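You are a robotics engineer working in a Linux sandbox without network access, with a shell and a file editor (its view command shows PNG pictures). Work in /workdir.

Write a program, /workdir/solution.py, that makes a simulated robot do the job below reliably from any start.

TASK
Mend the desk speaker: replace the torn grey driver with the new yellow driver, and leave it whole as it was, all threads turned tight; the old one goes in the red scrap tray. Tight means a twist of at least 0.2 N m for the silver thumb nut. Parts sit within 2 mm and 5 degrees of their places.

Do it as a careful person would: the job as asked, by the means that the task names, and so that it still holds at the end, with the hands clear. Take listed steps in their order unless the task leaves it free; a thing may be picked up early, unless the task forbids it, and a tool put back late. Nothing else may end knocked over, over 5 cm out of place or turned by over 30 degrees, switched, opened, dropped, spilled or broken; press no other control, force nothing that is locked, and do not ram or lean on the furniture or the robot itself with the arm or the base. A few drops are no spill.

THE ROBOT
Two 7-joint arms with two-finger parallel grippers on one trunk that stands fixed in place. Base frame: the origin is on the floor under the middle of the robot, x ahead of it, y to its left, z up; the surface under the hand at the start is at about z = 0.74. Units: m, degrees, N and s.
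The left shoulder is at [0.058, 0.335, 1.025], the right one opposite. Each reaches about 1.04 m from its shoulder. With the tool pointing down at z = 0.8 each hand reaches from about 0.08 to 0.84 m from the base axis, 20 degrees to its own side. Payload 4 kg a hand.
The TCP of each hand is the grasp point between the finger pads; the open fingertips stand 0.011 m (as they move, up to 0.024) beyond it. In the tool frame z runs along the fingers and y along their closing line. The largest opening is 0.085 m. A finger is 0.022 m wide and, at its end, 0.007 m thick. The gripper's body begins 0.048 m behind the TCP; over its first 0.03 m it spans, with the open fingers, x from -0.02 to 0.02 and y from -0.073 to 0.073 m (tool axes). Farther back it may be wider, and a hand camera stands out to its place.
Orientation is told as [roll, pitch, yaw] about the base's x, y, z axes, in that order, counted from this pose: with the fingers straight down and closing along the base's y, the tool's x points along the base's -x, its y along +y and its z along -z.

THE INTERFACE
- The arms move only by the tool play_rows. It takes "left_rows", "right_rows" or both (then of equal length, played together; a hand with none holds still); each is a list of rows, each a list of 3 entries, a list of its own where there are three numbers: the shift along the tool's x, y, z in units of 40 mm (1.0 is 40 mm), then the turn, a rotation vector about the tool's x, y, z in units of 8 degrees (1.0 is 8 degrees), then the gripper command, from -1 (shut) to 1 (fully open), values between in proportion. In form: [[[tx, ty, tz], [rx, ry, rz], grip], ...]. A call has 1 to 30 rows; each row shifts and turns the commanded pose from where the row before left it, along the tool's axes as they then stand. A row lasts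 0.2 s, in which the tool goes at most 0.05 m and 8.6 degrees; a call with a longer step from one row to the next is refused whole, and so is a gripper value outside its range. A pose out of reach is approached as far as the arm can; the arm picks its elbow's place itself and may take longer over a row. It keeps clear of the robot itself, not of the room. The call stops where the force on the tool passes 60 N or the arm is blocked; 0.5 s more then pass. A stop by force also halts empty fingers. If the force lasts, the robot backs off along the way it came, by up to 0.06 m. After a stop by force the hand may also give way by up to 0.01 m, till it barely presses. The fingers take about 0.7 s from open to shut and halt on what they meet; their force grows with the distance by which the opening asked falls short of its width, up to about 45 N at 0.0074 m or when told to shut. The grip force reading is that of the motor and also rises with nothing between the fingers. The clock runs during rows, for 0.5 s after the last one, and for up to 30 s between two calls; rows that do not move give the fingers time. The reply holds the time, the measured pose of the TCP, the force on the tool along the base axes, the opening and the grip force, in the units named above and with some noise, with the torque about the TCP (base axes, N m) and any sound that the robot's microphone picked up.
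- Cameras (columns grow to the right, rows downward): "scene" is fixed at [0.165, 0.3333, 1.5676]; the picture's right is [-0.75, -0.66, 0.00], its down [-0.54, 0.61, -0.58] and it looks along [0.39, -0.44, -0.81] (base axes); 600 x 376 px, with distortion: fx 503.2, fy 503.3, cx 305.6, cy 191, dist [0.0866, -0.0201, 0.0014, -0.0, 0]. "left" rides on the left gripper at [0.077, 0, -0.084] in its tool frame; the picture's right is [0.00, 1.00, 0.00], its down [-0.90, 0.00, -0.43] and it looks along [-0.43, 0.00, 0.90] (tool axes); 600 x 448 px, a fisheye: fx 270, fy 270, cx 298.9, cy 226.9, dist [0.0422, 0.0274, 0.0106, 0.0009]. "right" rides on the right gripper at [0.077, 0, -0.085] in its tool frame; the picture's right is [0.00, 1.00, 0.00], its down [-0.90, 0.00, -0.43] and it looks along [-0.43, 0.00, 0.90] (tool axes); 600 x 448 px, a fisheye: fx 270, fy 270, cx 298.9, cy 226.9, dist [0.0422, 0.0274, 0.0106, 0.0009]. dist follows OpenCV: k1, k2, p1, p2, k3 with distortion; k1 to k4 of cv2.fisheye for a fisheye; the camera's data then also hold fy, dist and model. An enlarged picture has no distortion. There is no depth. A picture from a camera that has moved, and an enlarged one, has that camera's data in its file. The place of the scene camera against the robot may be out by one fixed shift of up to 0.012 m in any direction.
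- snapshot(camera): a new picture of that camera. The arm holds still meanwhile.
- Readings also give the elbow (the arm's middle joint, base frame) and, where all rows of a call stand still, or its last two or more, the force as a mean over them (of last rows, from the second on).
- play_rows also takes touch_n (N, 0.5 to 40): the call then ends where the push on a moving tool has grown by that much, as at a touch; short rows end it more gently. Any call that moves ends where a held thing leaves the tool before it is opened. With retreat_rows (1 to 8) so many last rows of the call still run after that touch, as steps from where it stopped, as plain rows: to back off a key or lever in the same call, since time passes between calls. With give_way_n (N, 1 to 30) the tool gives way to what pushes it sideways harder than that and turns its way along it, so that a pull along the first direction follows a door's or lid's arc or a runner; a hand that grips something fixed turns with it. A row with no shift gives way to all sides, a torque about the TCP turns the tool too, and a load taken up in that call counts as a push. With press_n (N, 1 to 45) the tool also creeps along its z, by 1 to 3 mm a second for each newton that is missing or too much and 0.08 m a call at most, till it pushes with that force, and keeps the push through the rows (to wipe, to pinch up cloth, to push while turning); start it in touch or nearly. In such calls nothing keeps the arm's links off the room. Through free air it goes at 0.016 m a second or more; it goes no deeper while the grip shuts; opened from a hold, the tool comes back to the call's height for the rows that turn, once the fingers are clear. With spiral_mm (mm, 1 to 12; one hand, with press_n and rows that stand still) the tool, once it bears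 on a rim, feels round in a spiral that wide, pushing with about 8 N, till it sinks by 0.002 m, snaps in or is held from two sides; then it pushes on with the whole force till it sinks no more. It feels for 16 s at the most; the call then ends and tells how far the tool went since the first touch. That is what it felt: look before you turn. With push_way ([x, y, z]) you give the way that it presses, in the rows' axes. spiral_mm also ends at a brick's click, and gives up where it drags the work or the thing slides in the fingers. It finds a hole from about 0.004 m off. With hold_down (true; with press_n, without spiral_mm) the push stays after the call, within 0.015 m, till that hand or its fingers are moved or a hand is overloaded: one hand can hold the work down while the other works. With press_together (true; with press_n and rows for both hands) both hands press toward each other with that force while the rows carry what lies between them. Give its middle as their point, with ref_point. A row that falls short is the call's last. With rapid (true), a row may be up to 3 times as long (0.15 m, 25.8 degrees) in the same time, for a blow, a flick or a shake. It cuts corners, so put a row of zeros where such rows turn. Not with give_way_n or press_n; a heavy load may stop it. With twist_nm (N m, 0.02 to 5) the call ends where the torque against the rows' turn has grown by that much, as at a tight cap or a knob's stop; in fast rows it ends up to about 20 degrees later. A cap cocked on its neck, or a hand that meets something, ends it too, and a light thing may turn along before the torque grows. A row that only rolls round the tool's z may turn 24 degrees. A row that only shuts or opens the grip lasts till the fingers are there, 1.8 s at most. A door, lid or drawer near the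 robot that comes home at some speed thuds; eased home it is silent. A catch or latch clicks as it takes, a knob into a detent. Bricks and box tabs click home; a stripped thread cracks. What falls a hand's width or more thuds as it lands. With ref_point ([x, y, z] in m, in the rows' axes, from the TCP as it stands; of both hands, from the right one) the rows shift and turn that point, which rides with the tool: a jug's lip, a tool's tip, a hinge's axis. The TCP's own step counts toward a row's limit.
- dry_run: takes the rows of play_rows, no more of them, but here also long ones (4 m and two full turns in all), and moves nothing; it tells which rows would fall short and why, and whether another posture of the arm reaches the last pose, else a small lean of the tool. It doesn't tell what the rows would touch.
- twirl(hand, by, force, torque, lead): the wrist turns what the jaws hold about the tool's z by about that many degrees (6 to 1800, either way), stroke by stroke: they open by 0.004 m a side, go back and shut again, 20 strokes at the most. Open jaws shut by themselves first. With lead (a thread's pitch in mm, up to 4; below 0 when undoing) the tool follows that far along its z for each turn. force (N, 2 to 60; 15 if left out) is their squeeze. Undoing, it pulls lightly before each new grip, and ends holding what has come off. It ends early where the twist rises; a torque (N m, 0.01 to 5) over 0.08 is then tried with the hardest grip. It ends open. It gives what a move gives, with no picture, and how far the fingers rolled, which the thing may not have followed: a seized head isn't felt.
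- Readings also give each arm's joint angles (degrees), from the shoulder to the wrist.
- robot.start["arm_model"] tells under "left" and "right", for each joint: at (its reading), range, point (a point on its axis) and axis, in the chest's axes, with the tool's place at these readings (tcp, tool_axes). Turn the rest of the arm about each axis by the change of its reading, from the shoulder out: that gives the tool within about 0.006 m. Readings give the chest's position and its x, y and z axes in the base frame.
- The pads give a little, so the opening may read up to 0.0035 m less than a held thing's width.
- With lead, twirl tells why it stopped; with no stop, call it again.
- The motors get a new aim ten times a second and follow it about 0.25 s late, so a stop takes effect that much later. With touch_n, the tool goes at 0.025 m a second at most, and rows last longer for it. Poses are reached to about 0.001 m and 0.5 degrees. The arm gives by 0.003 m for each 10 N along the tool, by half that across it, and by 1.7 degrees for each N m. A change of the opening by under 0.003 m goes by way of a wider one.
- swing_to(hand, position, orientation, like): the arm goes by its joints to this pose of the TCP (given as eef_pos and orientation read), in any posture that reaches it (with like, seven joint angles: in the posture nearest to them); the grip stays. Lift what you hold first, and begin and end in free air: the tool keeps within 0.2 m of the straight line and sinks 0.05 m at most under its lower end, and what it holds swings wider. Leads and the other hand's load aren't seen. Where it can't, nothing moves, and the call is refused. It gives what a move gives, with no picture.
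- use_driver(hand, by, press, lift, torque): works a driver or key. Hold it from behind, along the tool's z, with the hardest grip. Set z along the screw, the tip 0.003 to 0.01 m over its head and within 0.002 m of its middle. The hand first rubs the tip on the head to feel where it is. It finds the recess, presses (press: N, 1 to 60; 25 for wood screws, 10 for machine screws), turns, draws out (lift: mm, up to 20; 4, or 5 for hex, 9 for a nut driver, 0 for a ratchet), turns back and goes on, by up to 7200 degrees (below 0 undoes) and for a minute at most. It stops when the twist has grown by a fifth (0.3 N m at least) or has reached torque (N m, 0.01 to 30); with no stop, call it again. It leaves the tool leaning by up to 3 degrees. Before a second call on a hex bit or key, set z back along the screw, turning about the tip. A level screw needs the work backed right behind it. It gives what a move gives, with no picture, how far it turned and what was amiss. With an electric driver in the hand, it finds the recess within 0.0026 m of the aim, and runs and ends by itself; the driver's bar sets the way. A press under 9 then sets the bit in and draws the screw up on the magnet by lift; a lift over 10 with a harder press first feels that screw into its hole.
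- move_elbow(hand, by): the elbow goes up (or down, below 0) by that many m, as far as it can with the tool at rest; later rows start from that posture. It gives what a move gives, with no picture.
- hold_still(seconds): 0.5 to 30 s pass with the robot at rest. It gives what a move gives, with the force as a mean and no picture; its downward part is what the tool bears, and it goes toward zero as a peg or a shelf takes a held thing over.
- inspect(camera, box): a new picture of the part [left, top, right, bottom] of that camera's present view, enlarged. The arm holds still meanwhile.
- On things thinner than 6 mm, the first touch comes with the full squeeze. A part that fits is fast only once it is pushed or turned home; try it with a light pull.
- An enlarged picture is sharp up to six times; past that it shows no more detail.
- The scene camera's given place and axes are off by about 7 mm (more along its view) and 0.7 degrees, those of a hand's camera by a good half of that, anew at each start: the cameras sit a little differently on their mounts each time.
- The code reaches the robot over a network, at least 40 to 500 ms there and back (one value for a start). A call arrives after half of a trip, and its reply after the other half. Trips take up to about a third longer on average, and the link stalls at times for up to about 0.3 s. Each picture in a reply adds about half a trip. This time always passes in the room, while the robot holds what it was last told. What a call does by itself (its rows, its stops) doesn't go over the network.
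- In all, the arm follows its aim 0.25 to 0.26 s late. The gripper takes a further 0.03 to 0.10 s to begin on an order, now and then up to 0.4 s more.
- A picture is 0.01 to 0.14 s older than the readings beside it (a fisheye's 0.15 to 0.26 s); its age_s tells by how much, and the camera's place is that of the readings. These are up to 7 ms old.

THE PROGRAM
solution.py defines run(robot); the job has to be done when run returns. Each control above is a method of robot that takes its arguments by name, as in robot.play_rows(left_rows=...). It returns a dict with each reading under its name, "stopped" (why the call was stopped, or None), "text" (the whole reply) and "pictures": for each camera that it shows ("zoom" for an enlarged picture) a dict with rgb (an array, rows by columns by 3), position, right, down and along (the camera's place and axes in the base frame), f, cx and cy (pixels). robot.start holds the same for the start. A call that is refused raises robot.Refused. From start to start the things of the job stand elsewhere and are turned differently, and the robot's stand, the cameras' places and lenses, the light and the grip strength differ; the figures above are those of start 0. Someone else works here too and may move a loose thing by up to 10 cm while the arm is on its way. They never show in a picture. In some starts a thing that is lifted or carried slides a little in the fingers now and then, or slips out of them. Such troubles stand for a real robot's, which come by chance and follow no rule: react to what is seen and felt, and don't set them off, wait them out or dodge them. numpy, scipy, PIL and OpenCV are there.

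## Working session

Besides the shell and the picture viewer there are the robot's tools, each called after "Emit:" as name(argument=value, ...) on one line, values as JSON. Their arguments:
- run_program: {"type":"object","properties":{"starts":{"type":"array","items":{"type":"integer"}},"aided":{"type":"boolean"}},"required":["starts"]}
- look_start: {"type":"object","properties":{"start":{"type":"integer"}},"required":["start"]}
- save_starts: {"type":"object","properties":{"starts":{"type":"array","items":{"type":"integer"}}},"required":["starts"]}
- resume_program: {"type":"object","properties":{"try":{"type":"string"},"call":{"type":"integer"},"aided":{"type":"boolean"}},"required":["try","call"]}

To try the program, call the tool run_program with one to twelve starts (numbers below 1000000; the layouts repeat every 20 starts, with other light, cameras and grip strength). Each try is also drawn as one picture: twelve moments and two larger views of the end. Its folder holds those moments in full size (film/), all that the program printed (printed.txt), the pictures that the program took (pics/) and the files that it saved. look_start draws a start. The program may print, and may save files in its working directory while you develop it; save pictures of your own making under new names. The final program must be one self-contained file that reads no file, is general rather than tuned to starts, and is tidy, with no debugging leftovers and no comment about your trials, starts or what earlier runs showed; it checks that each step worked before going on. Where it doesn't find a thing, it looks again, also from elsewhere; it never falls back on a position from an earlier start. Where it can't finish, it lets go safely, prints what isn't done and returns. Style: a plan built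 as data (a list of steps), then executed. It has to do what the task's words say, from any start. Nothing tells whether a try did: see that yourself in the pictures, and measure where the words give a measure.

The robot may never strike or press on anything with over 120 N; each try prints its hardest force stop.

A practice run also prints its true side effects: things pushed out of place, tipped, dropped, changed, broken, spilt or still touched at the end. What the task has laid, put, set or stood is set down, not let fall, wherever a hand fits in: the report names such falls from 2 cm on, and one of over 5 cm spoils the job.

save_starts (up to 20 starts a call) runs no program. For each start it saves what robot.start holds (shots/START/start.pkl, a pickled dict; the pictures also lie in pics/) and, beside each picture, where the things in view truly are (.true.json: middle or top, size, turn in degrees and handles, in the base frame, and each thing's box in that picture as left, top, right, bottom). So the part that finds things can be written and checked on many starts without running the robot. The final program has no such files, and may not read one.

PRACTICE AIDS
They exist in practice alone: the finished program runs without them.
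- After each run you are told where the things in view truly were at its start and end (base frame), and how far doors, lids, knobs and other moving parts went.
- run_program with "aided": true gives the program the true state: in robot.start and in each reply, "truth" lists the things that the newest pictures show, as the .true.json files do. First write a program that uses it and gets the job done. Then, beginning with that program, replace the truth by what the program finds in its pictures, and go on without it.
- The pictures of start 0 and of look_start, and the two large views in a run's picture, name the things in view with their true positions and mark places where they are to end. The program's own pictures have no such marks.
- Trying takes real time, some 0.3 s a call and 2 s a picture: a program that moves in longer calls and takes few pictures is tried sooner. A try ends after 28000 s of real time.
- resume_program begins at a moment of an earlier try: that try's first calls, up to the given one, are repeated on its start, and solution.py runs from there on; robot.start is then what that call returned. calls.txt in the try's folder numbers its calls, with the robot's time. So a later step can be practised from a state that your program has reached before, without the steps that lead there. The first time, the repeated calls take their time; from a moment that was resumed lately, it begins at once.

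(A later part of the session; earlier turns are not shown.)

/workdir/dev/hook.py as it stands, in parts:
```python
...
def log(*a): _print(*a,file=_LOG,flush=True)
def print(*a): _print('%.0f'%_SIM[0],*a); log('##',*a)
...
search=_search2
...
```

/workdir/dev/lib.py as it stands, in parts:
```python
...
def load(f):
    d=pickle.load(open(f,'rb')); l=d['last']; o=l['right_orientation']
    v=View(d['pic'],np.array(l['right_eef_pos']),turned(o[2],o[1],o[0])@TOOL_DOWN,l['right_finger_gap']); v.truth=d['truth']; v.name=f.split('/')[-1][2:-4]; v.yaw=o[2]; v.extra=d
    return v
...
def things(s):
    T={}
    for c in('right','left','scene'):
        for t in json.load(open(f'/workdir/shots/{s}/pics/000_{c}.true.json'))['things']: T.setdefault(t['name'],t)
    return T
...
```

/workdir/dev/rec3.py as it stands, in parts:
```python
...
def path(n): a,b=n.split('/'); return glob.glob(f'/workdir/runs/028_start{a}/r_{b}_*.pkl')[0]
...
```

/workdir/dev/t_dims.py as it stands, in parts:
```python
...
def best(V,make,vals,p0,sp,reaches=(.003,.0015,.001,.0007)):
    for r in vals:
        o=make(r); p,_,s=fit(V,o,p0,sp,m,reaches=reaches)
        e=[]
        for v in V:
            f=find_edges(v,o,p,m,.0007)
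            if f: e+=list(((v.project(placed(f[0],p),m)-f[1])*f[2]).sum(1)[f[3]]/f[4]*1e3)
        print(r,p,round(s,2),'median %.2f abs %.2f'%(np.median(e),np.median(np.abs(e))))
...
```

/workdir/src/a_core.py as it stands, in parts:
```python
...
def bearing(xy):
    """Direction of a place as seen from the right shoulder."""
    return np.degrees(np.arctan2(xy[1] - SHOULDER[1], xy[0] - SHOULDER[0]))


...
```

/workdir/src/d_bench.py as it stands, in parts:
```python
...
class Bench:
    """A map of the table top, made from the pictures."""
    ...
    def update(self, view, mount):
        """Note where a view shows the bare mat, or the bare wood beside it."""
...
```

```bash
cd /workdir; short(){ grep -v "  view \|  fit \|search " | sed 's/ e \[[^]]*\] \[[^]]*\] F \[[^]]*\] T [-0-9.]* g [0-9.]* [0-9.]*//' | cut -c1-210; }; n=$(grep -n "blocked" runs/050_start247/log.txt | head -1 | cut -d: -f1); sed -n "$((n-22)),$((n+16))p" runs/050_start247/log.txt | short; echo ==========; n=$(grep -n "blocked" runs/050_start245/log.txt | head -1 | cut -d: -f1); sed -n "$((n-36)),$((n+50))p" runs/050_start245/log.txt | short
```

```text
203 lower_over  458.2 [0.3204 0.1495 0.7658] y-223 J [75, 52, 24, 85, -25, 49, -85] el [0.15, -0.01, 1.28]  
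204 lift        459.5 [0.3201 0.1506 0.7658] y-223 J [75, 52, 24, 85, -26, 49, -86] el [0.15, -0.01, 1.28]  
205 travel      463.3 [ 0.418  -0.0212  0.8874] y-278 J [68, 36, 44, 96, -28, 59, -114] el [0.16, -0.09, 1.36]  
207 insert      465.1 [ 0.4177 -0.0175  0.8809] y-278 J [68, 37, 43, 96, -29, 58, -114] el [0.16, -0.09, 1.36]  
208 insert      466.6 [ 0.4185 -0.0183  0.8751] y-278 J [68, 38, 43, 97, -29, 58, -113] el [0.16, -0.09, 1.36] STOP  the force on the tool changed by as much as was asked; the  
209 insert      485.5 [ 0.4205 -0.018   0.8548] y-279 J [67, 40, 41, 97, -30, 55, -113] el [0.17, -0.08, 1.35] STOP the arm fell short 
210 let_go      487.1 [ 0.4199 -0.0196  0.8726] y-279 J [67, 38, 42, 97, -29, 57, -114] el [0.17, -0.09, 1.36]  
211 travel      488.9 [ 0.4174 -0.0214  0.8944] y-279 J [68, 36, 43, 95, -27, 60, -115] el [0.16, -0.1, 1.36]  
== start nut inner nut sim 489 real 562
213 travel      492.9 [ 0.4787 -0.276   0.8056] y-277 J [32, 39, 37, 111, -34, 42, -72] el [0.29, -0.19, 1.35]  
215 lower_over  494.4 [ 0.48   -0.2789  0.7827] y-277 J [30, 41, 35, 111, -37, 39, -70] el [0.31, -0.19, 1.33]  
216 lower_over  496.0 [ 0.4785 -0.2781  0.7656] y-277 J [29, 43, 33, 112, -38, 37, -68] el [0.32, -0.19, 1.33]  
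217 lift        497.3 [ 0.4789 -0.2783  0.7657] y-277 J [30, 43, 33, 112, -38, 37, -68] el [0.31, -0.19, 1.33]  
218 travel      501.5 [ 0.4793 -0.2776  0.8981] y-156 J [-24, 33, -46, 103, 29, 56, -10] el [0.26, -0.42, 1.38] STOP  the arm was blocked (upper arm on something outside); the c 
## start nut inner nut: stopped in row 11 (right hand): the arm was blocked (upper arm on something outside); the commanded pose is now the measured one
219 travel      504.0 [ 0.4696 -0.0906  1.0397] y-154 J [2, 31, -49, 77, 23, 82, -24] el [0.27, -0.33, 1.39]  
221 travel      508.6 [0.3199 0.1007 0.7762] y-160 J [38, 51, -35, 93, 36, 48, -68] el [0.32, -0.13, 1.29]  
222 set_down    510.6 [0.3201 0.1014 0.7657] y-160 J [39, 52, -34, 93, 37, 47, -68] el [0.32, -0.13, 1.29] STOP  the force on the tool changed by as much as was asked; the  
223 let_go      512.1 [0.3206 0.1    0.7866] y-160 J [38, 50, -35, 93, 35, 49, -67] el [0.32, -0.14, 1.3]  
224 travel      516.9 [0.3191 0.1016 0.8051] y-276 J [83, 47, 40, 94, -36, 52, -125] el [0.1, -0.02, 1.31]  
226 lower_over  518.5 [0.3199 0.0989 0.7844] y-276 J [82, 49, 39, 95, -38, 50, -123] el [0.11, -0.01, 1.3]  
227 lower_over  520.1 [0.3212 0.0995 0.7647] y-276 J [81, 51, 37, 96, -39, 48, -122] el [0.12, -0.01, 1.29]  
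228 lift        521.4 [0.3211 0.0995 0.7649] y-276 J [81, 51, 37, 96, -39, 48, -122] el [0.12, -0.01, 1.29]  
229 travel      527.9 [ 0.4042 -0.1099  0.8885] y-97 J [1, 32, -46, 106, 28, 53, 23] el [0.28, -0.33, 1.38]  
==========
240 travel      529.9 [ 0.3511 -0.1585  0.8871] y-241 J [19, 18, -14, 120, 7, 43, -99] el [0.18, -0.29, 1.42]  
242 insert      531.4 [ 0.353  -0.159   0.8806] y-241 J [19, 19, -14, 120, 7, 42, -98] el [0.19, -0.29, 1.42]  
243 insert      534.0 [ 0.3517 -0.1588  0.8554] y-241 J [20, 22, -13, 122, 8, 37, -100] el [0.21, -0.28, 1.42] STOP  the force on the tool changed by as much as was asked; the  
244 let_go      535.5 [ 0.3516 -0.1583  0.8746] y-241 J [20, 19, -14, 121, 7, 41, -99] el [0.19, -0.29, 1.42]  
245 travel      537.1 [ 0.3515 -0.1578  0.8953] y-241 J [18, 17, -14, 119, 6, 45, -97] el [0.18, -0.3, 1.43]  
== start nut inner nut sim 537 real 610
247 travel      540.9 [ 0.3978 -0.3793  0.8052] y-242 J [-12, 28, -5, 125, 4, 27, -58] el [0.26, -0.38, 1.4]  
249 lower_over  542.3 [ 0.3998 -0.3805  0.7829] y-242 J [-12, 32, -4, 125, 5, 23, -58] el [0.28, -0.38, 1.38]  
250 lower_over  543.8 [ 0.3994 -0.3806  0.7654] y-242 J [-11, 35, -3, 126, 5, 19, -59] el [0.3, -0.38, 1.37]  
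251 lift        545.0 [ 0.3993 -0.3806  0.7656] y-242 J [-11, 35, -3, 126, 5, 19, -59] el [0.29, -0.38, 1.37]  
252 travel      549.5 [ 0.3987 -0.2396  0.888 ] y-114 J [-30, 34, -65, 116, 38, 55, 10] el [0.26, -0.46, 1.38]  
254 insert      551.1 [ 0.3971 -0.2408  0.8796] y-114 J [-30, 35, -64, 117, 40, 53, 10] el [0.26, -0.46, 1.37]  
255 insert      552.8 [ 0.3971 -0.2404  0.8711] y-114 J [-29, 35, -62, 118, 41, 52, 8] el [0.26, -0.45, 1.37] STOP  the force on the tool changed by as much as was asked; the  
256 grip_nut    554.2 [ 0.397  -0.2404  0.8711] y-114 J [-29, 35, -63, 118, 41, 51, 8] el [0.26, -0.45, 1.37]  
257 stroke      559.0 [ 0.3968 -0.2409  0.8699] y-275 J [4, 21, -14, 120, 8, 40, -118] el [0.21, -0.33, 1.42]  
258 grip_nut    563.4 [ 0.3971 -0.2406  0.8707] y-114 J [-34, 50, -82, 118, 56, 67, -7] el [0.32, -0.52, 1.3]  
259 stroke      568.2 [ 0.397  -0.24    0.8686] y-274 J [-11, 25, -34, 119, 20, 42, -130] el [0.23, -0.37, 1.41]  
260 grip_nut    572.7 [ 0.397  -0.2402  0.8719] y-114 J [-35, 59, -91, 118, 62, 78, -14] el [0.35, -0.55, 1.24]  
261 stroke      577.5 [ 0.3969 -0.2407  0.8688] y-274 J [-21, 29, -48, 118, 30, 45, -140] el [0.24, -0.41, 1.4]  
262 comes_off   578.6 [ 0.3969 -0.2407  0.8689] y-274 J [-21, 29, -48, 118, 30, 45, -140] el [0.24, -0.41, 1.4]  
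263 comes_off   580.1 [ 0.3969 -0.2407  0.8689] y-274 J [-20, 29, -48, 118, 30, 46, -140] el [0.24, -0.4, 1.4]  
264 comes_off   581.5 [ 0.397  -0.2422  0.8694] y-274 J [-20, 28, -48, 118, 30, 46, -140] el [0.24, -0.41, 1.4]  
265 comes_off   582.4 [ 0.3974 -0.2424  0.8689] y-274 J [-20, 29, -48, 118, 30, 46, -140] el [0.24, -0.41, 1.39]  
== run down inner nut sim 582 real 691
266 grip_nut    585.9 [ 0.3965 -0.2416  0.8715] y-137 J [-35, 59, -91, 118, 61, 77, -37] el [0.35, -0.54, 1.25] STOP  the arm was blocked; the commanded pose is now the measured 
## run down inner nut: stopped in row 9 (right hand): the arm was blocked; the commanded pose is now the measured one
267 free_hand   586.9 [ 0.3966 -0.2419  0.8716] y-137 J [-35, 59, -91, 118, 61, 77, -37] el [0.35, -0.54, 1.25]  
268 travel      589.4 [ 0.4702 -0.2208  1.0403] y-169 J [-31, 45, -91, 86, 45, 93, -47] el [0.31, -0.49, 1.33]  
270 travel      592.4 [ 0.3975 -0.2381  0.9016] y-115 J [-35, 60, -98, 116, 61, 84, -16] el [0.35, -0.55, 1.24]  
272 lower_over  593.6 [ 0.3985 -0.2401  0.893 ] y-115 J [-35, 61, -97, 116, 62, 84, -16] el [0.36, -0.54, 1.24]  
273 lower_over  595.1 [ 0.3982 -0.2289  0.8929] y-114 J [-32, 60, -96, 116, 62, 83, -17] el [0.36, -0.53, 1.24] STOP  the arm was blocked (upper arm on something outside); the c 
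## run down inner nut: the fingers met something over the inner nut
274 free_hand   596.2 [ 0.3982 -0.229   0.8929] y-114 J [-32, 60, -96, 116, 62, 83, -17] el [0.36, -0.53, 1.24]  
275 travel      599.0 [ 0.4692 -0.223   1.0415] y-170 J [-31, 44, -90, 87, 44, 92, -46] el [0.3, -0.49, 1.33]  
277 travel      602.1 [ 0.3958 -0.2387  0.8992] y-115 J [-35, 60, -97, 116, 61, 83, -15] el [0.35, -0.55, 1.24]  
279 lower_over  603.2 [ 0.3966 -0.239   0.8928] y-115 J [-35, 60, -96, 116, 61, 83, -15] el [0.35, -0.55, 1.24]  
280 lower_over  605.2 [ 0.398  -0.2277  0.8895] y-114 J [-32, 60, -95, 116, 62, 82, -17] el [0.36, -0.53, 1.24] STOP  the arm was blocked (upper arm on something outside); the c 
## run down inner nut: the fingers met something over the inner nut
281 free_hand   606.3 [ 0.398  -0.2278  0.8896] y-114 J [-32, 60, -95, 116, 62, 82, -17] el [0.36, -0.53, 1.24]  
282 travel      609.2 [ 0.4691 -0.2219  1.0413] y-170 J [-31, 44, -90, 86, 44, 92, -46] el [0.3, -0.49, 1.33]  
284 travel      612.2 [ 0.3966 -0.239   0.8996] y-115 J [-35, 59, -96, 116, 60, 83, -15] el [0.35, -0.55, 1.25]  
286 lower_over  613.3 [ 0.3964 -0.2396  0.8917] y-115 J [-35, 60, -95, 117, 61, 82, -15] el [0.35, -0.55, 1.24]  
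287 lower_over  615.7 [ 0.3983 -0.2405  0.8783] y-114 J [-34, 56, -90, 118, 60, 76, -13] el [0.34, -0.54, 1.26] STOP  the arm was blocked; the commanded pose is now the measured 
## run down inner nut: the fingers met something over the inner nut
288 free_hand   616.8 [ 0.3983 -0.2405  0.8783] y-114 J [-34, 56, -90, 118, 60, 76, -13] el [0.34, -0.54, 1.26]  
289 travel      619.6 [ 0.4703 -0.2225  1.0393] y-170 J [-31, 40, -84, 87, 40, 88, -42] el [0.28, -0.47, 1.35]  
291 travel      622.7 [ 0.3967 -0.2419  0.8969] y-115 J [-36, 55, -92, 116, 57, 78, -11] el [0.33, -0.54, 1.27]  
293 lower_over  623.8 [ 0.3969 -0.2411  0.8891] y-115 J [-36, 56, -91, 116, 58, 76, -12] el [0.33, -0.54, 1.27]  
294 lower_over  625.3 [ 0.3975 -0.2439  0.8714] y-115 J [-36, 57, -89, 118, 61, 74, -13] el [0.34, -0.54, 1.26]  
295 grip_nut    626.4 [ 0.3968 -0.2438  0.8702] y-115 J [-35, 57, -89, 118, 60, 74, -13] el [0.34, -0.54, 1.26]  
296 stroke      629.7 [ 0.3967 -0.2436  0.8686] y-335 J [64, 36, 74, 122, -44, 55, -121] el [0.18, -0.1, 1.36]  
297 grip_nut    634.7 [ 0.3969 -0.2424  0.8695] y-115 J [-34, 46, -77, 118, 53, 62, -4] el [0.3, -0.51, 1.32]  
298 stroke      638.8 [ 0.3973 -0.2424  0.868 ] y-335 J [68, 47, 86, 121, -53, 66, -111] el [0.19, -0.05, 1.31]  
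299 grip_nut    644.4 [ 0.398  -0.243   0.8699] y-115 J [-34, 46, -77, 118, 52, 62, -4] el [0.3, -0.51, 1.32]  
300 stroke      647.7 [ 0.3967 -0.2424  0.8673] y-335 J [68, 47, 86, 122, -53, 67, -110] el [0.19, -0.04, 1.31]  
```

```bash
cd /workdir; cat > dev/t_elbow.py <<'E'
from lib import *
import re,collections
PL={}
for s in range(20):
    for ss in (s,100+s):
        T=things(ss)
        if 'press plate' in T: PL[s]=T['press plate']['centre'][1]
        elif 'red silicone pad' in T: PL[s]=T['red silicone pad']['centre'][1]+.01
PL.update({5:.365,7:.465,8:.465,9:.315,10:.265})
def rows(d):
    for l in open(d+'/log.txt'):
        m=re.match(r'\s*(\d+) (\w+)\s+([\d.]+) \[([^\]]*)\] y(-?\d+)',l)
        if not m: continue
        e=re.search(r' el \[([^\]]*)\]',l); ey=float(e.group(1).split(',')[1]) if e else float(re.search(r' el (-?[\d.]+)',l).group(1))
        p=np.array(m.group(4).split(),float)
        if ey>.2: continue
        yield int(m.group(1)),m.group(2),p,float(m.group(5))-bearing(p),ey,l
if __name__=='__main__':
  print(PL)
  for d in sorted(glob.glob('/workdir/runs/0*')):
    if not os.path.exists(d+'/log.txt') or not any(a in d for a in sys.argv[1:]): continue
    s=int(d.split('start')[1])%20
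    if s not in PL: continue
    lim=-0.42-(0.465-PL[s]); R=list(rows(d)); best={}
    for n,w,p,rel,ey,l in R:
        if ey-lim<best.get(w,(9,))[0]: best[w]=(ey-lim,rel,n)
    S=sorted(glob.glob(d+'/s_*.pkl')); edge=None
    if S:
        b=Bench(); b.mat=pickle.load(open(S[-1],'rb'))['bench'][0]; edge=b.points[0,np.argmax(b.mat.sum(0)>20),1]
    print(d[-12:],'lim %.2f edge-lim %.3f'%(lim,edge-lim),' '.join('%s %.2f(%d)'%(w,m,rel) for w,(m,rel,n) in sorted(best.items(),key=lambda x:x[1])[:3]))
E
cd dev; python3 t_elbow.py 025_ 027_ 031_ 035_ 037_ 040_ 043_ 044_ 047_ 050_; cat swivel.py | head -40
```

```text
{0: 0.415, 1: 0.315, 2: 0.415, 3: 0.365, 4: 0.415, 6: 0.265, 7: 0.465, 9: 0.315, 10: 0.265, 11: 0.315, 12: 0.215, 13: 0.315, 14: 0.215, 15: 0.315, 16: 0.365, 17: 0.365, 18: 0.265, 19: 0.365, 5: 0.365, 8: 0.465}
s/025_start0 lim -0.47 edge-lim 0.120 lift 0.11(-129) stroke 0.11(-129) comes_off 0.11(-129)
/025_start14 lim -0.67 edge-lim 0.110 stroke 0.08(-129) comes_off 0.08(-129) lift 0.08(-129)
/025_start15 lim -0.57 edge-lim 0.110 stroke 0.05(-129) comes_off 0.05(-129) lift 0.05(-129)
s/025_start2 lim -0.47 edge-lim 0.110 travel 0.13(-185) stroke 0.13(-129) comes_off 0.13(-130)
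s/025_start4 lim -0.47 edge-lim 0.115 travel 0.10(-184) stroke 0.13(-129) lift 0.14(-130)
s/025_start5 lim -0.52 edge-lim 0.115 stroke 0.05(-129) comes_off 0.05(-129) lift 0.05(-130)
s/025_start6 lim -0.62 edge-lim 0.115 stroke 0.11(-129) comes_off 0.11(-129) lift 0.12(-129)
s/025_start7 lim -0.42 edge-lim 0.110 lift 0.01(-129) stroke 0.01(-129) comes_off 0.01(-129)
s/027_start0 lim -0.47 edge-lim 0.120 grip_nut 0.11(-129) stroke 0.11(-129) comes_off 0.11(-129)
/027_start11 lim -0.57 edge-lim 0.115 grip_nut 0.11(-130) travel 0.14(-129) lift 0.14(-130)
/027_start12 lim -0.67 edge-lim 0.120 travel 0.21(-184) lower_over 0.34(-349) recover 0.34(-349)
s/027_start4 lim -0.47 edge-lim 0.115 grip_nut 0.12(-129) stroke 0.13(-129) comes_off 0.13(-130)
s/027_start5 lim -0.52 edge-lim 0.115 grip_nut -0.01(-130) stroke 0.00(-129) comes_off 0.01(-129)
s/027_start6 lim -0.62 edge-lim 0.115 grip_nut 0.07(-130) travel 0.08(-130) lower_over 0.08(-130)
s/027_start7 lim -0.42 edge-lim 0.110 travel 0.00(-129) lower_over 0.00(-129) grip_nut 0.01(-129)
s/027_start9 lim -0.57 edge-lim 0.110 grip_nut 0.07(-129) stroke 0.08(-129) ease 0.08(-129)
s/031_start1 lim -0.57 edge-lim 0.115 travel 0.07(-190) lower_over 0.07(-190) lift 0.07(-190)
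/031_start12 lim -0.67 edge-lim 0.115 grip_nut 0.16(-130) travel 0.19(-129) stroke 0.19(-130)
/031_start13 lim -0.57 edge-lim 0.115 lift 0.11(-129) stroke 0.11(-129) comes_off 0.11(-129)
/031_start14 lim -0.67 edge-lim 0.110 grip_nut 0.01(-129) stroke 0.08(-129) comes_off 0.08(-129)
/031_start15 lim -0.57 edge-lim 0.110 grip_nut 0.04(-129) comes_off 0.05(-129) stroke 0.05(-129)
/031_start17 lim -0.52 edge-lim 0.115 grip_nut 0.00(-129) lower_over 0.01(-129) travel 0.01(-129)
s/031_start2 lim -0.47 edge-lim 0.110 grip_nut 0.11(-130) travel 0.13(-130) lower_over 0.13(-130)
s/031_start3 lim -0.52 edge-lim 0.115 grip_nut 0.03(-129) lower_over 0.03(-129) travel 0.03(-129)
035_start117 lim -0.52 edge-lim 0.110 take_postu -0.00(2) travel 0.21(-185)
/035_start12 lim -0.67 edge-lim 0.120 take_postu 0.12(2) travel 0.35(-184)
035_start214 lim -0.67 edge-lim 0.115 travel 0.33(-184) take_postu 0.41(-334)
s/037_start0 lim -0.47 edge-lim 0.120 stroke 0.11(-129) comes_off 0.11(-129) lift 0.12(-129)
s/037_start1 lim -0.57 edge-lim 0.115 stroke 0.12(-129) comes_off 0.12(-129) lift 0.12(-129)
/037_start11 lim -0.57 edge-lim 0.115 lift 0.14(-130) stroke 0.15(-130) comes_off 0.15(-130)
/037_start12 lim -0.67 edge-lim 0.120 take_postu 0.12(2) comes_off 0.19(-129) lift 0.19(-130)
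/037_start14 lim -0.67 edge-lim 0.110 comes_off 0.08(-129) stroke 0.08(-129) lift 0.08(-129)
s/037_start2 lim -0.47 edge-lim 0.110 stroke 0.13(-130) comes_off 0.14(-130) lift 0.14(-130)
s/037_start3 lim -0.52 edge-lim 0.115 stroke 0.04(-129) comes_off 0.04(-129) lift 0.04(-129)
s/037_start4 lim -0.47 edge-lim 0.115 comes_off 0.13(-130) stroke 0.13(-130) lift 0.13(-130)
s/037_start5 lim -0.52 edge-lim 0.115 stroke 0.00(-129) comes_off 0.01(-130) lift 0.01(-129)
s/037_start6 lim -0.62 edge-lim 0.115 stroke 0.10(-129) comes_off 0.10(-129) lift 0.10(-129)
s/037_start7 lim -0.42 edge-lim 0.115 comes_off 0.02(-129) lift 0.02(-129) stroke 0.02(-129)
s/037_start9 lim -0.57 edge-lim 0.110 stroke 0.10(-129) comes_off 0.10(-130) lift 0.10(-130)
/040_start11 lim -0.57 edge-lim 0.115 lift 0.09(-155) come_at 0.09(-155) travel 0.11(-155)
/040_start12 lim -0.67 edge-lim 0.115 take_postu 0.13(2) comes_off 0.19(-130) stroke 0.19(-129)
s/040_start3 lim -0.52 edge-lim 0.110 stroke 0.03(-129) comes_off 0.03(-129) lift 0.04(-129)
s/040_start4 lim -0.47 edge-lim 0.115 come_at 0.01(-152) lift 0.02(-155) comes_off 0.13(-129)
s/040_start7 lim -0.42 edge-lim 0.110 stroke -0.00(-129) comes_off 0.00(-129) lift 0.01(-129)
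/043_start13 lim -0.57 edge-lim 0.110 travel 0.03(-202) come_at 0.04(-202) lift 0.04(-201)
/043_start14 lim -0.67 edge-lim 0.110 comes_off 0.08(-130) stroke 0.08(-130) lift 0.08(-130)
s/043_start2 lim -0.47 edge-lim 0.110 stroke 0.13(-129) lift 0.14(-130) comes_off 0.14(-130)
s/043_start6 lim -0.62 edge-lim 0.115 comes_off 0.09(-129) stroke 0.09(-129) lift 0.09(-129)
/044_start15 lim -0.57 edge-lim 0.110 come_at 0.02(-141) free_hand 0.03(-141) lift 0.03(-141)
s/044_start3 lim -0.52 edge-lim 0.115 lift 0.07(-130) stroke 0.07(-129) comes_off 0.07(-129)
s/044_start4 lim -0.47 edge-lim 0.115 lift 0.09(-153) come_at 0.09(-150) comes_off 0.13(-129)
s/044_start7 lim -0.42 edge-lim 0.115 comes_off 0.01(-129) stroke 0.01(-129) lift 0.02(-129)
/047_start11 lim -0.57 edge-lim 0.115 grip_nut 0.11(-130) lower_over 0.11(-129) travel 0.12(-129)
047_start214 lim -0.67 edge-lim 0.115 grip_nut 0.01(-129) set_down 0.08(-190) travel 0.08(-190)
047_start235 lim -0.57 edge-lim 0.115 grip_nut 0.04(-130) travel 0.04(-130) lower_over 0.04(-130)
s/047_start7 lim -0.42 edge-lim 0.110 stroke -0.01(-130) grip_nut -0.01(-130) lean_on -0.01(-130)
050_start245 lim -0.52 edge-lim 0.115 travel -0.03(-130) lower_over -0.03(-130) grip_nut -0.03(-129)
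050_start247 lim -0.42 edge-lim 0.115 travel -0.01(-129) grip_nut -0.01(-129) tighten 0.00(-137)
import pickle,glob,numpy as np,sys
from scipy.spatial.transform import Rotation as Rot
np.set_printoptions(precision=2,suppress=True,linewidth=170)
L=[(pickle.load(open(f,'rb')),f) for f in glob.glob(sys.argv[1]+'/z_*.pkl')]
L.sort(key=lambda d:d[0]['last']['time'])
S=np.array([0.058,-0.335,1.025])
for d,f in L:
    l=d['last']; p=np.array(l['right_eef_pos']); R=Rot.from_euler('xyz',l['right_orientation'],degrees=True).as_matrix()@np.diag([-1,1,-1.])
    W=p-R[:,2]*0.3095; u=(W-S)/np.linalg.norm(W-S); E=np.array(l['right_elbow'])-S; E-=u*(E@u)
    side=np.cross([0,0,1],u); side/=np.linalg.norm(side); up=np.cross(u,side)
    a=np.degrees(np.arctan2(p[1]+.335,p[0]-.058))
    print('%-14s'%f.split('/')[-1][2:-4],'yaw-az %5.0f'%((l['right_orientation'][2]-a)%360-360),'d %.2f'%np.linalg.norm(W-S),'swivel %4.0f'%np.degrees(np.arctan2(E@side,E@up)),'r %.2f'%np.linalg.norm(E),np.array(l['right_joint angles']).round(0),'cam',(R.T@(d['pic']['position']-p))*1e3)
```

```bash
cd /workdir && wc -l src/*.py && cat src/a_core.py src/b_hand.py
```

```text
  229 src/a_core.py
  115 src/b_hand.py
  263 src/c_find.py
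  245 src/d_bench.py
  883 src/e_job.py
 1735 total
"""Mend the desk speaker: take it apart, swap the driver and screw it together again."""
from contextlib import suppress
from copy import copy
from dataclasses import dataclass
from itertools import product

import cv2
import numpy as np
from scipy import ndimage
from scipy.spatial.transform import Rotation

TABLE = 0.74
CABINET_TOP, STUD_TOP = TABLE + 0.07, TABLE + 0.112
SHOULDER = np.array([0.058, -0.335])
TOOL_DOWN = np.diag([-1.0, 1.0, -1.0])
LENS = np.array([0.077, 0.0, -0.0855])  # the hand camera's place in the tool's axes


class Trouble(Exception):
    """A step hasn't worked out."""


# ---------------------------------------------------------------- geometry
# A pose is x, y, z of the middle of a thing's underside, then its roll, pitch and yaw.

def turned(yaw, pitch=0.0, roll=0.0):
    return Rotation.from_euler("xyz", [roll, pitch, yaw], degrees=True).as_matrix()


def axes_of(pose):
    return turned(pose[5], pose[4], pose[3])


def angles(axes):
    """Roll, pitch and yaw of some axes."""
    return Rotation.from_matrix(axes).as_euler("xyz", degrees=True)


def heading(degrees):
    return np.array([np.cos(np.radians(degrees)), np.sin(np.radians(degrees))])


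def nearest(angle, to, period=360.0):
    """The angle, shifted by whole periods to lie closest to another."""
    return to + (angle - to + period / 2) % period - period / 2


def bearing(xy):
    """Direction of a place as seen from the right shoulder."""
    return np.degrees(np.arctan2(xy[1] - SHOULDER[1], xy[0] - SHOULDER[0]))


def apart(a, b):
    return np.hypot(a[0] - b[0], a[1] - b[1])


def placed(points, pose):
    """Points of a thing in the base frame."""
    return points @ axes_of(pose).T + pose[:3]


def covers(pose, size, places):
    """Which places lie within the ground plan of a box."""
    local = abs((places[..., :2] - pose[:2]) @ turned(pose[5])[:2, :2])
    return (local[..., 0] < size[0] / 2) & (local[..., 1] < size[1] / 2)


def fingertip(gap):
    """How far the fingertips stand beyond the TCP at an opening."""
    return np.interp(gap, [0, 0.024, 0.04, 0.058, 0.07, 0.085], [0.024, 0.0238, 0.0224, 0.0194, 0.0162, 0.0109])


# ---------------------------------------------------------------- outlines

def circle(radius, top, bottom=None, centre=(0, 0), hole=False, count=48):
    """Outline points as rows of x, y, normal x, normal y, top height, bottom height."""
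    normal = heading(np.arange(count) * 360 / count).T
    heights = np.tile([top, top if bottom is None else bottom], (count, 1))
    return np.hstack([normal * radius + centre, -normal if hole else normal, heights])


def oblong(length, width, corner, top, bottom, count=24):
    """The same for the straight sides of a rectangle."""
    rows = []
    for sign in (1, -1):
        for t in np.linspace(-1, 1, count):
            rows.append([sign * length / 2, t * (width / 2 - corner), sign, 0, top, bottom])
            rows.append([t * (length / 2 - corner), sign * width / 2, 0, sign, top, bottom])
    return np.array(rows)


# ---------------------------------------------------------------- pictures

class View:
    """A picture of the hand camera, with the hand as it then stood.

    A mount is how the camera is off its nominal place: a shift and three turns in its own axes.
    """

    def __init__(self, picture, tcp, tool, gap):
        self.data, self.tcp, self.tool, self.gap = picture, tcp, tool, gap
        self.rgb = cv2.GaussianBlur(picture["rgb"].astype(np.float32), (0, 0), 0.8)
        self.hidden = np.zeros(self.rgb.shape[:2], np.uint8)
        self.position = tcp + tool @ LENS
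        self.axes = Rotation.from_matrix(np.column_stack([picture[k] for k in ("right", "down", "along")])).as_matrix()

    def eye(self, mount):
        return self.position + self.axes @ mount[:3]

    def project(self, points, mount):
        """The pixels at which some points of the base frame show."""
        d = self.data
        local = (points - self.eye(mount)) @ (self.axes @ axes_of(mount))
        if d.get("model") == "fisheye":
            radius = np.maximum(np.hypot(local[..., 0], local[..., 1]), 1e-9)
            angle = np.arctan2(radius, local[..., 2])
            scale = angle * np.polyval([*d["dist"][::-1], 1], angle ** 2) / radius
        else:
            scale = 1 / np.maximum(local[..., 2], 1e-3)
        return local[..., :2] * scale[..., None] * [d["f"], d.get("fy", d["f"])] + [d["cx"], d["cy"]]

    def without(self, boxes, mount):
        """This view, leaving out what lies behind some boxes, each given as a pose and a size."""
        view, steps = copy(self), np.linspace(-0.5, 0.5, 5)
        view.hidden = self.hidden.copy()
        for pose, size in boxes:
            box = np.stack(np.meshgrid(steps, steps, [0, 1]), -1).reshape(-1, 3) * size
            pixels = np.clip(self.project(placed(box, pose), mount), -3000, 3000)
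            cv2.fillConvexPoly(view.hidden, cv2.convexHull(pixels.astype(np.int32)), 1)
        return view

    def shows(self, points, mount):
        """Which points lie in the picture and are neither hidden nor behind the hand."""
        pixels = self.project(points, mount)
        inside = np.clip(pixels, 4, np.array(self.rgb.shape[1::-1]) - 5)
        seen = (inside == pixels).all(-1) & (self.hidden[inside[..., 1].astype(int), inside[..., 0].astype(int)] == 0)
        if self.data.get("model") == "fisheye":
            seen &= np.linalg.norm(pixels - [self.data["cx"], self.data["cy"]], axis=-1) < 0.95 * self.data["f"]
        eye = (self.eye(mount) - self.tcp) @ self.tool
        ray = (points - self.tcp) @ self.tool - eye
        for face in (0.013, 0.0, -0.013):
            share = (face - eye[0]) / np.minimum(ray[..., 0], -1e-9)
            side = abs(eye[1] + share * ray[..., 1]) - self.gap / 2
            back = fingertip(self.gap) - eye[2] - share * ray[..., 2]
            finger = (back > -0.002) & (side > -0.002) & (side < 0.011 + np.maximum(0.25 * back, 1.6 * back - 0.03))
            seen &= ~((share < 1) & (finger | (back > fingertip(self.gap) + 0.042)))
        return seen

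    def at(self, image, pixels):
        """The values of an image of this view's size at some pixels."""
        column, row = np.moveaxis(np.clip(pixels + 0.5, 0, np.array(image.shape[::-1]) - 1).astype(int), -1, 0)
        return image[row, column]

    def grain(self, blur):
        """The picture's edges as complex numbers: twice the angle across them, and up to 1 in size."""
        twice = ((blur * (cv2.Sobel(self.rgb, -1, 1, 0) + 1j * cv2.Sobel(self.rgb, -1, 0, 1))) ** 2).sum(2)
        return ndimage.gaussian_filter(twice / (abs(twice) + 200), blur)

    def sample(self, pixels):
        pixels = pixels.astype(np.float32)
        return cv2.remap(self.rgb, pixels[..., 0], pixels[..., 1], cv2.INTER_LINEAR, borderMode=cv2.BORDER_REPLICATE)


def trace(view, outline, pose, mount):
    """The points of a silhouette that are in view, their pixels, the directions across it and the pixels per metre."""
    normal = np.column_stack([outline[:, 2:4], np.zeros(len(outline))])
    points = outline[:, [0, 1, 4]]
    eye = (view.eye(mount) - pose[:3]) @ axes_of(pose)
    points[:, 2] = np.where(((eye - points) * normal).sum(1) > 0, outline[:, 5], outline[:, 4])
    keep = ~np.isnan(points[:, 2])
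    points, normal = points[keep], normal[keep]
    keep = view.shows(placed(points, pose), mount)
    points, normal = points[keep], normal[keep]
    if len(points) < 4:
        return None
    pixels = view.project(placed(points, pose), mount)
    tangent = view.project(placed(points + 1e-4 * np.cross([0, 0, 1], normal), pose), mount) - pixels
    length = np.linalg.norm(tangent, axis=1, keepdims=True) + 1e-9
    return points, pixels, tangent[:, ::-1] * [1, -1] / length, np.median(length) / 1e-4


def find_edges(view, outline, pose, mount, reach):
    """For each outline point in view, the strongest colour step across the silhouette within reach."""
    traced = trace(view, outline, pose, mount)
    if not traced:
        return None
    points, pixels, across, scale = traced
    half = int(np.ceil(2 * reach * scale)) + 3
    steps = np.arange(-half, half + 1) * 0.5
    profile = view.sample(pixels[:, None] + steps[None, :, None] * across[:, None])
    contrast = np.linalg.norm(profile[:, 4:] - profile[:, :-4], axis=2)
    steps = steps[2:-2]
    best = np.clip((contrast * (1 - 0.3 * (steps / steps[-1]) ** 2)).argmax(1), 1, len(steps) - 2)
    before, peak, after = (contrast[np.arange(len(best)), best + k] for k in (-1, 0, 1))
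    shift = steps[best] + 0.25 * np.clip((before - after) / np.minimum(before - 2 * peak + after, -1e-6), -2, 2)
    sharp = (peak > 5) & (peak > 0.98 * np.maximum(before, after))
    return points, pixels + shift[:, None] * across, across, sharp, scale


def fit(views, outline, pose, spread, mount, mount_spread=(0,) * 6, reaches=(0.004, 0.002, 0.001)):
    """Lay an outline on the edges in the views.

    The spreads say how far each number of the pose and of the camera's mount may be off.
    Gives the pose, the mount and the share of the outline that lies on an edge.
    """
    prior = np.array([*pose, *mount], float)
    sigma = np.array([*spread, *mount_spread], float)
    state, free, share = prior.copy(), np.flatnonzero(sigma), 0.0
    for reach in reaches:
        found = [(view, find_edges(view, outline, state[:6], state[6:], reach)) for view in views]
        found = [(view, *edges) for view, edges in found if edges]
        if not found:
            return prior[:6], prior[6:], 0.0

        def misfit(s):
            return np.concatenate([((view.project(placed(points, s[:6]), s[6:]) - pixels) * across).sum(1)
                                   for view, points, pixels, across, _, _ in found])

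        sharp = np.concatenate([edges[4] for edges in found])
        width = max(0.35 * reach * np.mean([edges[5] for edges in found]), 0.6)
        miss = misfit(state)
        slope = np.column_stack([(misfit(state + np.eye(12)[k] * sigma[k] * 1e-3) - miss) * 1e3 for k in free])
        offset, step = (state - prior)[free] / sigma[free], np.zeros(len(free))
        for softness in (2, 1.5, 1, 1, 1, 1):
            weight = sharp / (1 + ((miss + slope @ step) / (width * softness)) ** 2) / (2 * width) ** 2
            step = -np.linalg.solve(slope.T * weight @ slope + np.eye(len(free)), slope.T * weight @ miss + offset)
        state[free] += step * sigma[free]
        share = np.mean(sharp & (abs(misfit(state)) < 1.2))
    return state[:6], state[6:], share


# ---------------------------------------------------------------- the hand

def attitude(xy, yaw, lean, tilt, cant):
    """The tool's axes at a yaw: leaning away from the shoulder, tilted about the closing line and canted along it."""
    return turned(bearing(xy), -lean) @ turned(yaw - bearing(xy), tilt, cant) @ TOOL_DOWN


def lean_for(xy, z):
    """The lean that brings a far place within reach."""
    beyond = apart(xy, SHOULDER) - np.sqrt(0.72 ** 2 - (z - 0.705) ** 2)
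    return np.degrees(np.arcsin(np.clip(beyond / 0.32, 0, 0.6)))


class Hand:
    """Turns poses into rows, and keeps track of where the arm was last told to be."""

    def __init__(self, robot, side, reply):
        self.robot, self.side, self.reply = robot, side, reply
        self.aim, self.axes, self.opening = self.position, self.tool, self.gap
        self.yaw, self.lean, self.tilt, self.cant = self.measured_yaw(), 0.0, 0.0, 0.0

    def read(self, name):
        return self.reply[f"{self.side}_{name}"]

    @property
    def position(self):
        return np.array(self.read("eef_pos"))

    @property
    def tool(self):
        return turned(*self.read("orientation")[::-1]) @ TOOL_DOWN

    @property
    def gap(self):
        return self.read("finger_gap")

    def measured_yaw(self):
        """The right hand's yaw with its whole turns, which the last wrist joint tells."""
        expected = bearing(self.position) - 170 + 1.15 * self.read("joint angles")[6]
        return nearest(self.read("orientation")[2], expected)

    def row(self, aim, axes):
        shift = self.axes.T @ (aim - self.aim) / 0.04
        turn = Rotation.from_matrix(self.axes.T @ axes).as_rotvec(degrees=True) / 8
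        self.aim, self.axes = aim, axes
        return [shift.tolist(), turn.tolist(), float(np.clip(self.opening / 0.0425 - 1, -1, 1))]

    def wait(self, count=1, opening=None):
        """Rows that stand still; the first one may work the fingers."""
        if opening is not None:
            self.opening = opening
        return [[[0, 0, 0], [0, 0, 0], self.row(self.aim, self.axes)[2]]] * count

    def line(self, xy=None, z=None, yaw=None, lean=None, tilt=None, cant=None, step=0.045):
        """Rows along a straight line; what is left out stays as it is."""
        start = np.array([*self.aim, self.yaw, self.lean, self.tilt, self.cant])
        wanted = [*(self.aim[:2] if xy is None else xy[:2]), z, yaw, lean, tilt, cant]
        end = np.array([old if new is None else new for old, new in zip(start, wanted)])
        askew = Rotation.from_matrix(self.axes @ attitude(start, *start[3:]).T).as_rotvec()
        turn = np.linalg.norm((end - start)[3:]) + np.degrees(np.linalg.norm(askew)) + max(start[4], end[4]) / 2
        count = int(np.ceil(max(np.linalg.norm(end[:3] - start[:3]) / step, turn / 8, 1)))
        self.yaw, self.lean, self.tilt, self.cant = end[3:]
        return [self.row(point[:3], Rotation.from_rotvec(askew * left).as_matrix() @ attitude(point, *point[3:]))
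                for point, left in zip(np.linspace(start, end, count + 1)[1:], np.linspace(1, 0, count + 1)[1:])]

    def roll(self, yaw, rise=0.0, step=23.5):
        """Rows that only turn the tool about its own axis and follow a thread along it."""
        count = int(np.ceil(max(abs(yaw - self.yaw) / step, 1)))
        spin = Rotation.from_euler("z", (self.yaw - yaw) / count, degrees=True).as_matrix()
        self.yaw = yaw
        return [self.row(self.aim - self.axes[:, 2] * rise / count, self.axes @ spin) for _ in range(count)]

    def play(self, rows, trust=0.3, **options):
        """Play the rows. Gives the reason why they didn't run to their end, or None."""
        for first in range(0, len(rows), 30):
            self.reply = self.robot.play_rows(**{f"{self.side}_rows": rows[first:first + 30]}, **options)
            if self.reply["stopped"]:
                break
        stop = self.reply["stopped"]
        askew = Rotation.from_matrix(self.tool @ self.axes.T).magnitude() > np.radians(5)
        if not stop and (askew or np.linalg.norm(self.position - self.aim) > 0.012):
            stop = "the arm fell short"
        self.follow(1.0 if stop else trust)
        return stop

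    def move(self, rows, **options):
        """Play rows that have to run to their end."""
        stop = self.play(rows, **options)
        if stop:
            raise Trouble(stop)

    def swing(self, position, yaw, posture):
        """Go by the joints to an upright pose, in the posture nearest to the given one."""
        self.reply = self.robot.swing_to(hand=self.side, position=list(position), orientation=[0, 0, nearest(yaw, 0)],
                                         like=list(posture))
        self.aim, self.axes = self.position, self.tool
        self.yaw, self.lean, self.tilt, self.cant = yaw, 0.0, 0.0, 0.0

    def follow(self, trust):
        """Draw the tracked aim toward the measured pose."""
        error = Rotation.from_matrix(self.tool @ self.axes.T).as_rotvec()
        self.aim = self.aim + trust * (self.position - self.aim)
        self.axes = Rotation.from_rotvec(trust * error).as_matrix() @ self.axes
        if trust == 1.0 and self.side == "right":
            self.yaw = self.measured_yaw()

    def view(self, box=None):
        """A picture from the hand: the whole fisheye, or an enlarged part of it."""
        if box is None:
            picture = self.robot.snapshot(camera=self.side)["pictures"][self.side]
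        else:
            picture = self.robot.inspect(camera=self.side, box=list(box))["pictures"]["zoom"]
        return View(picture, self.position, self.tool, self.gap)
```

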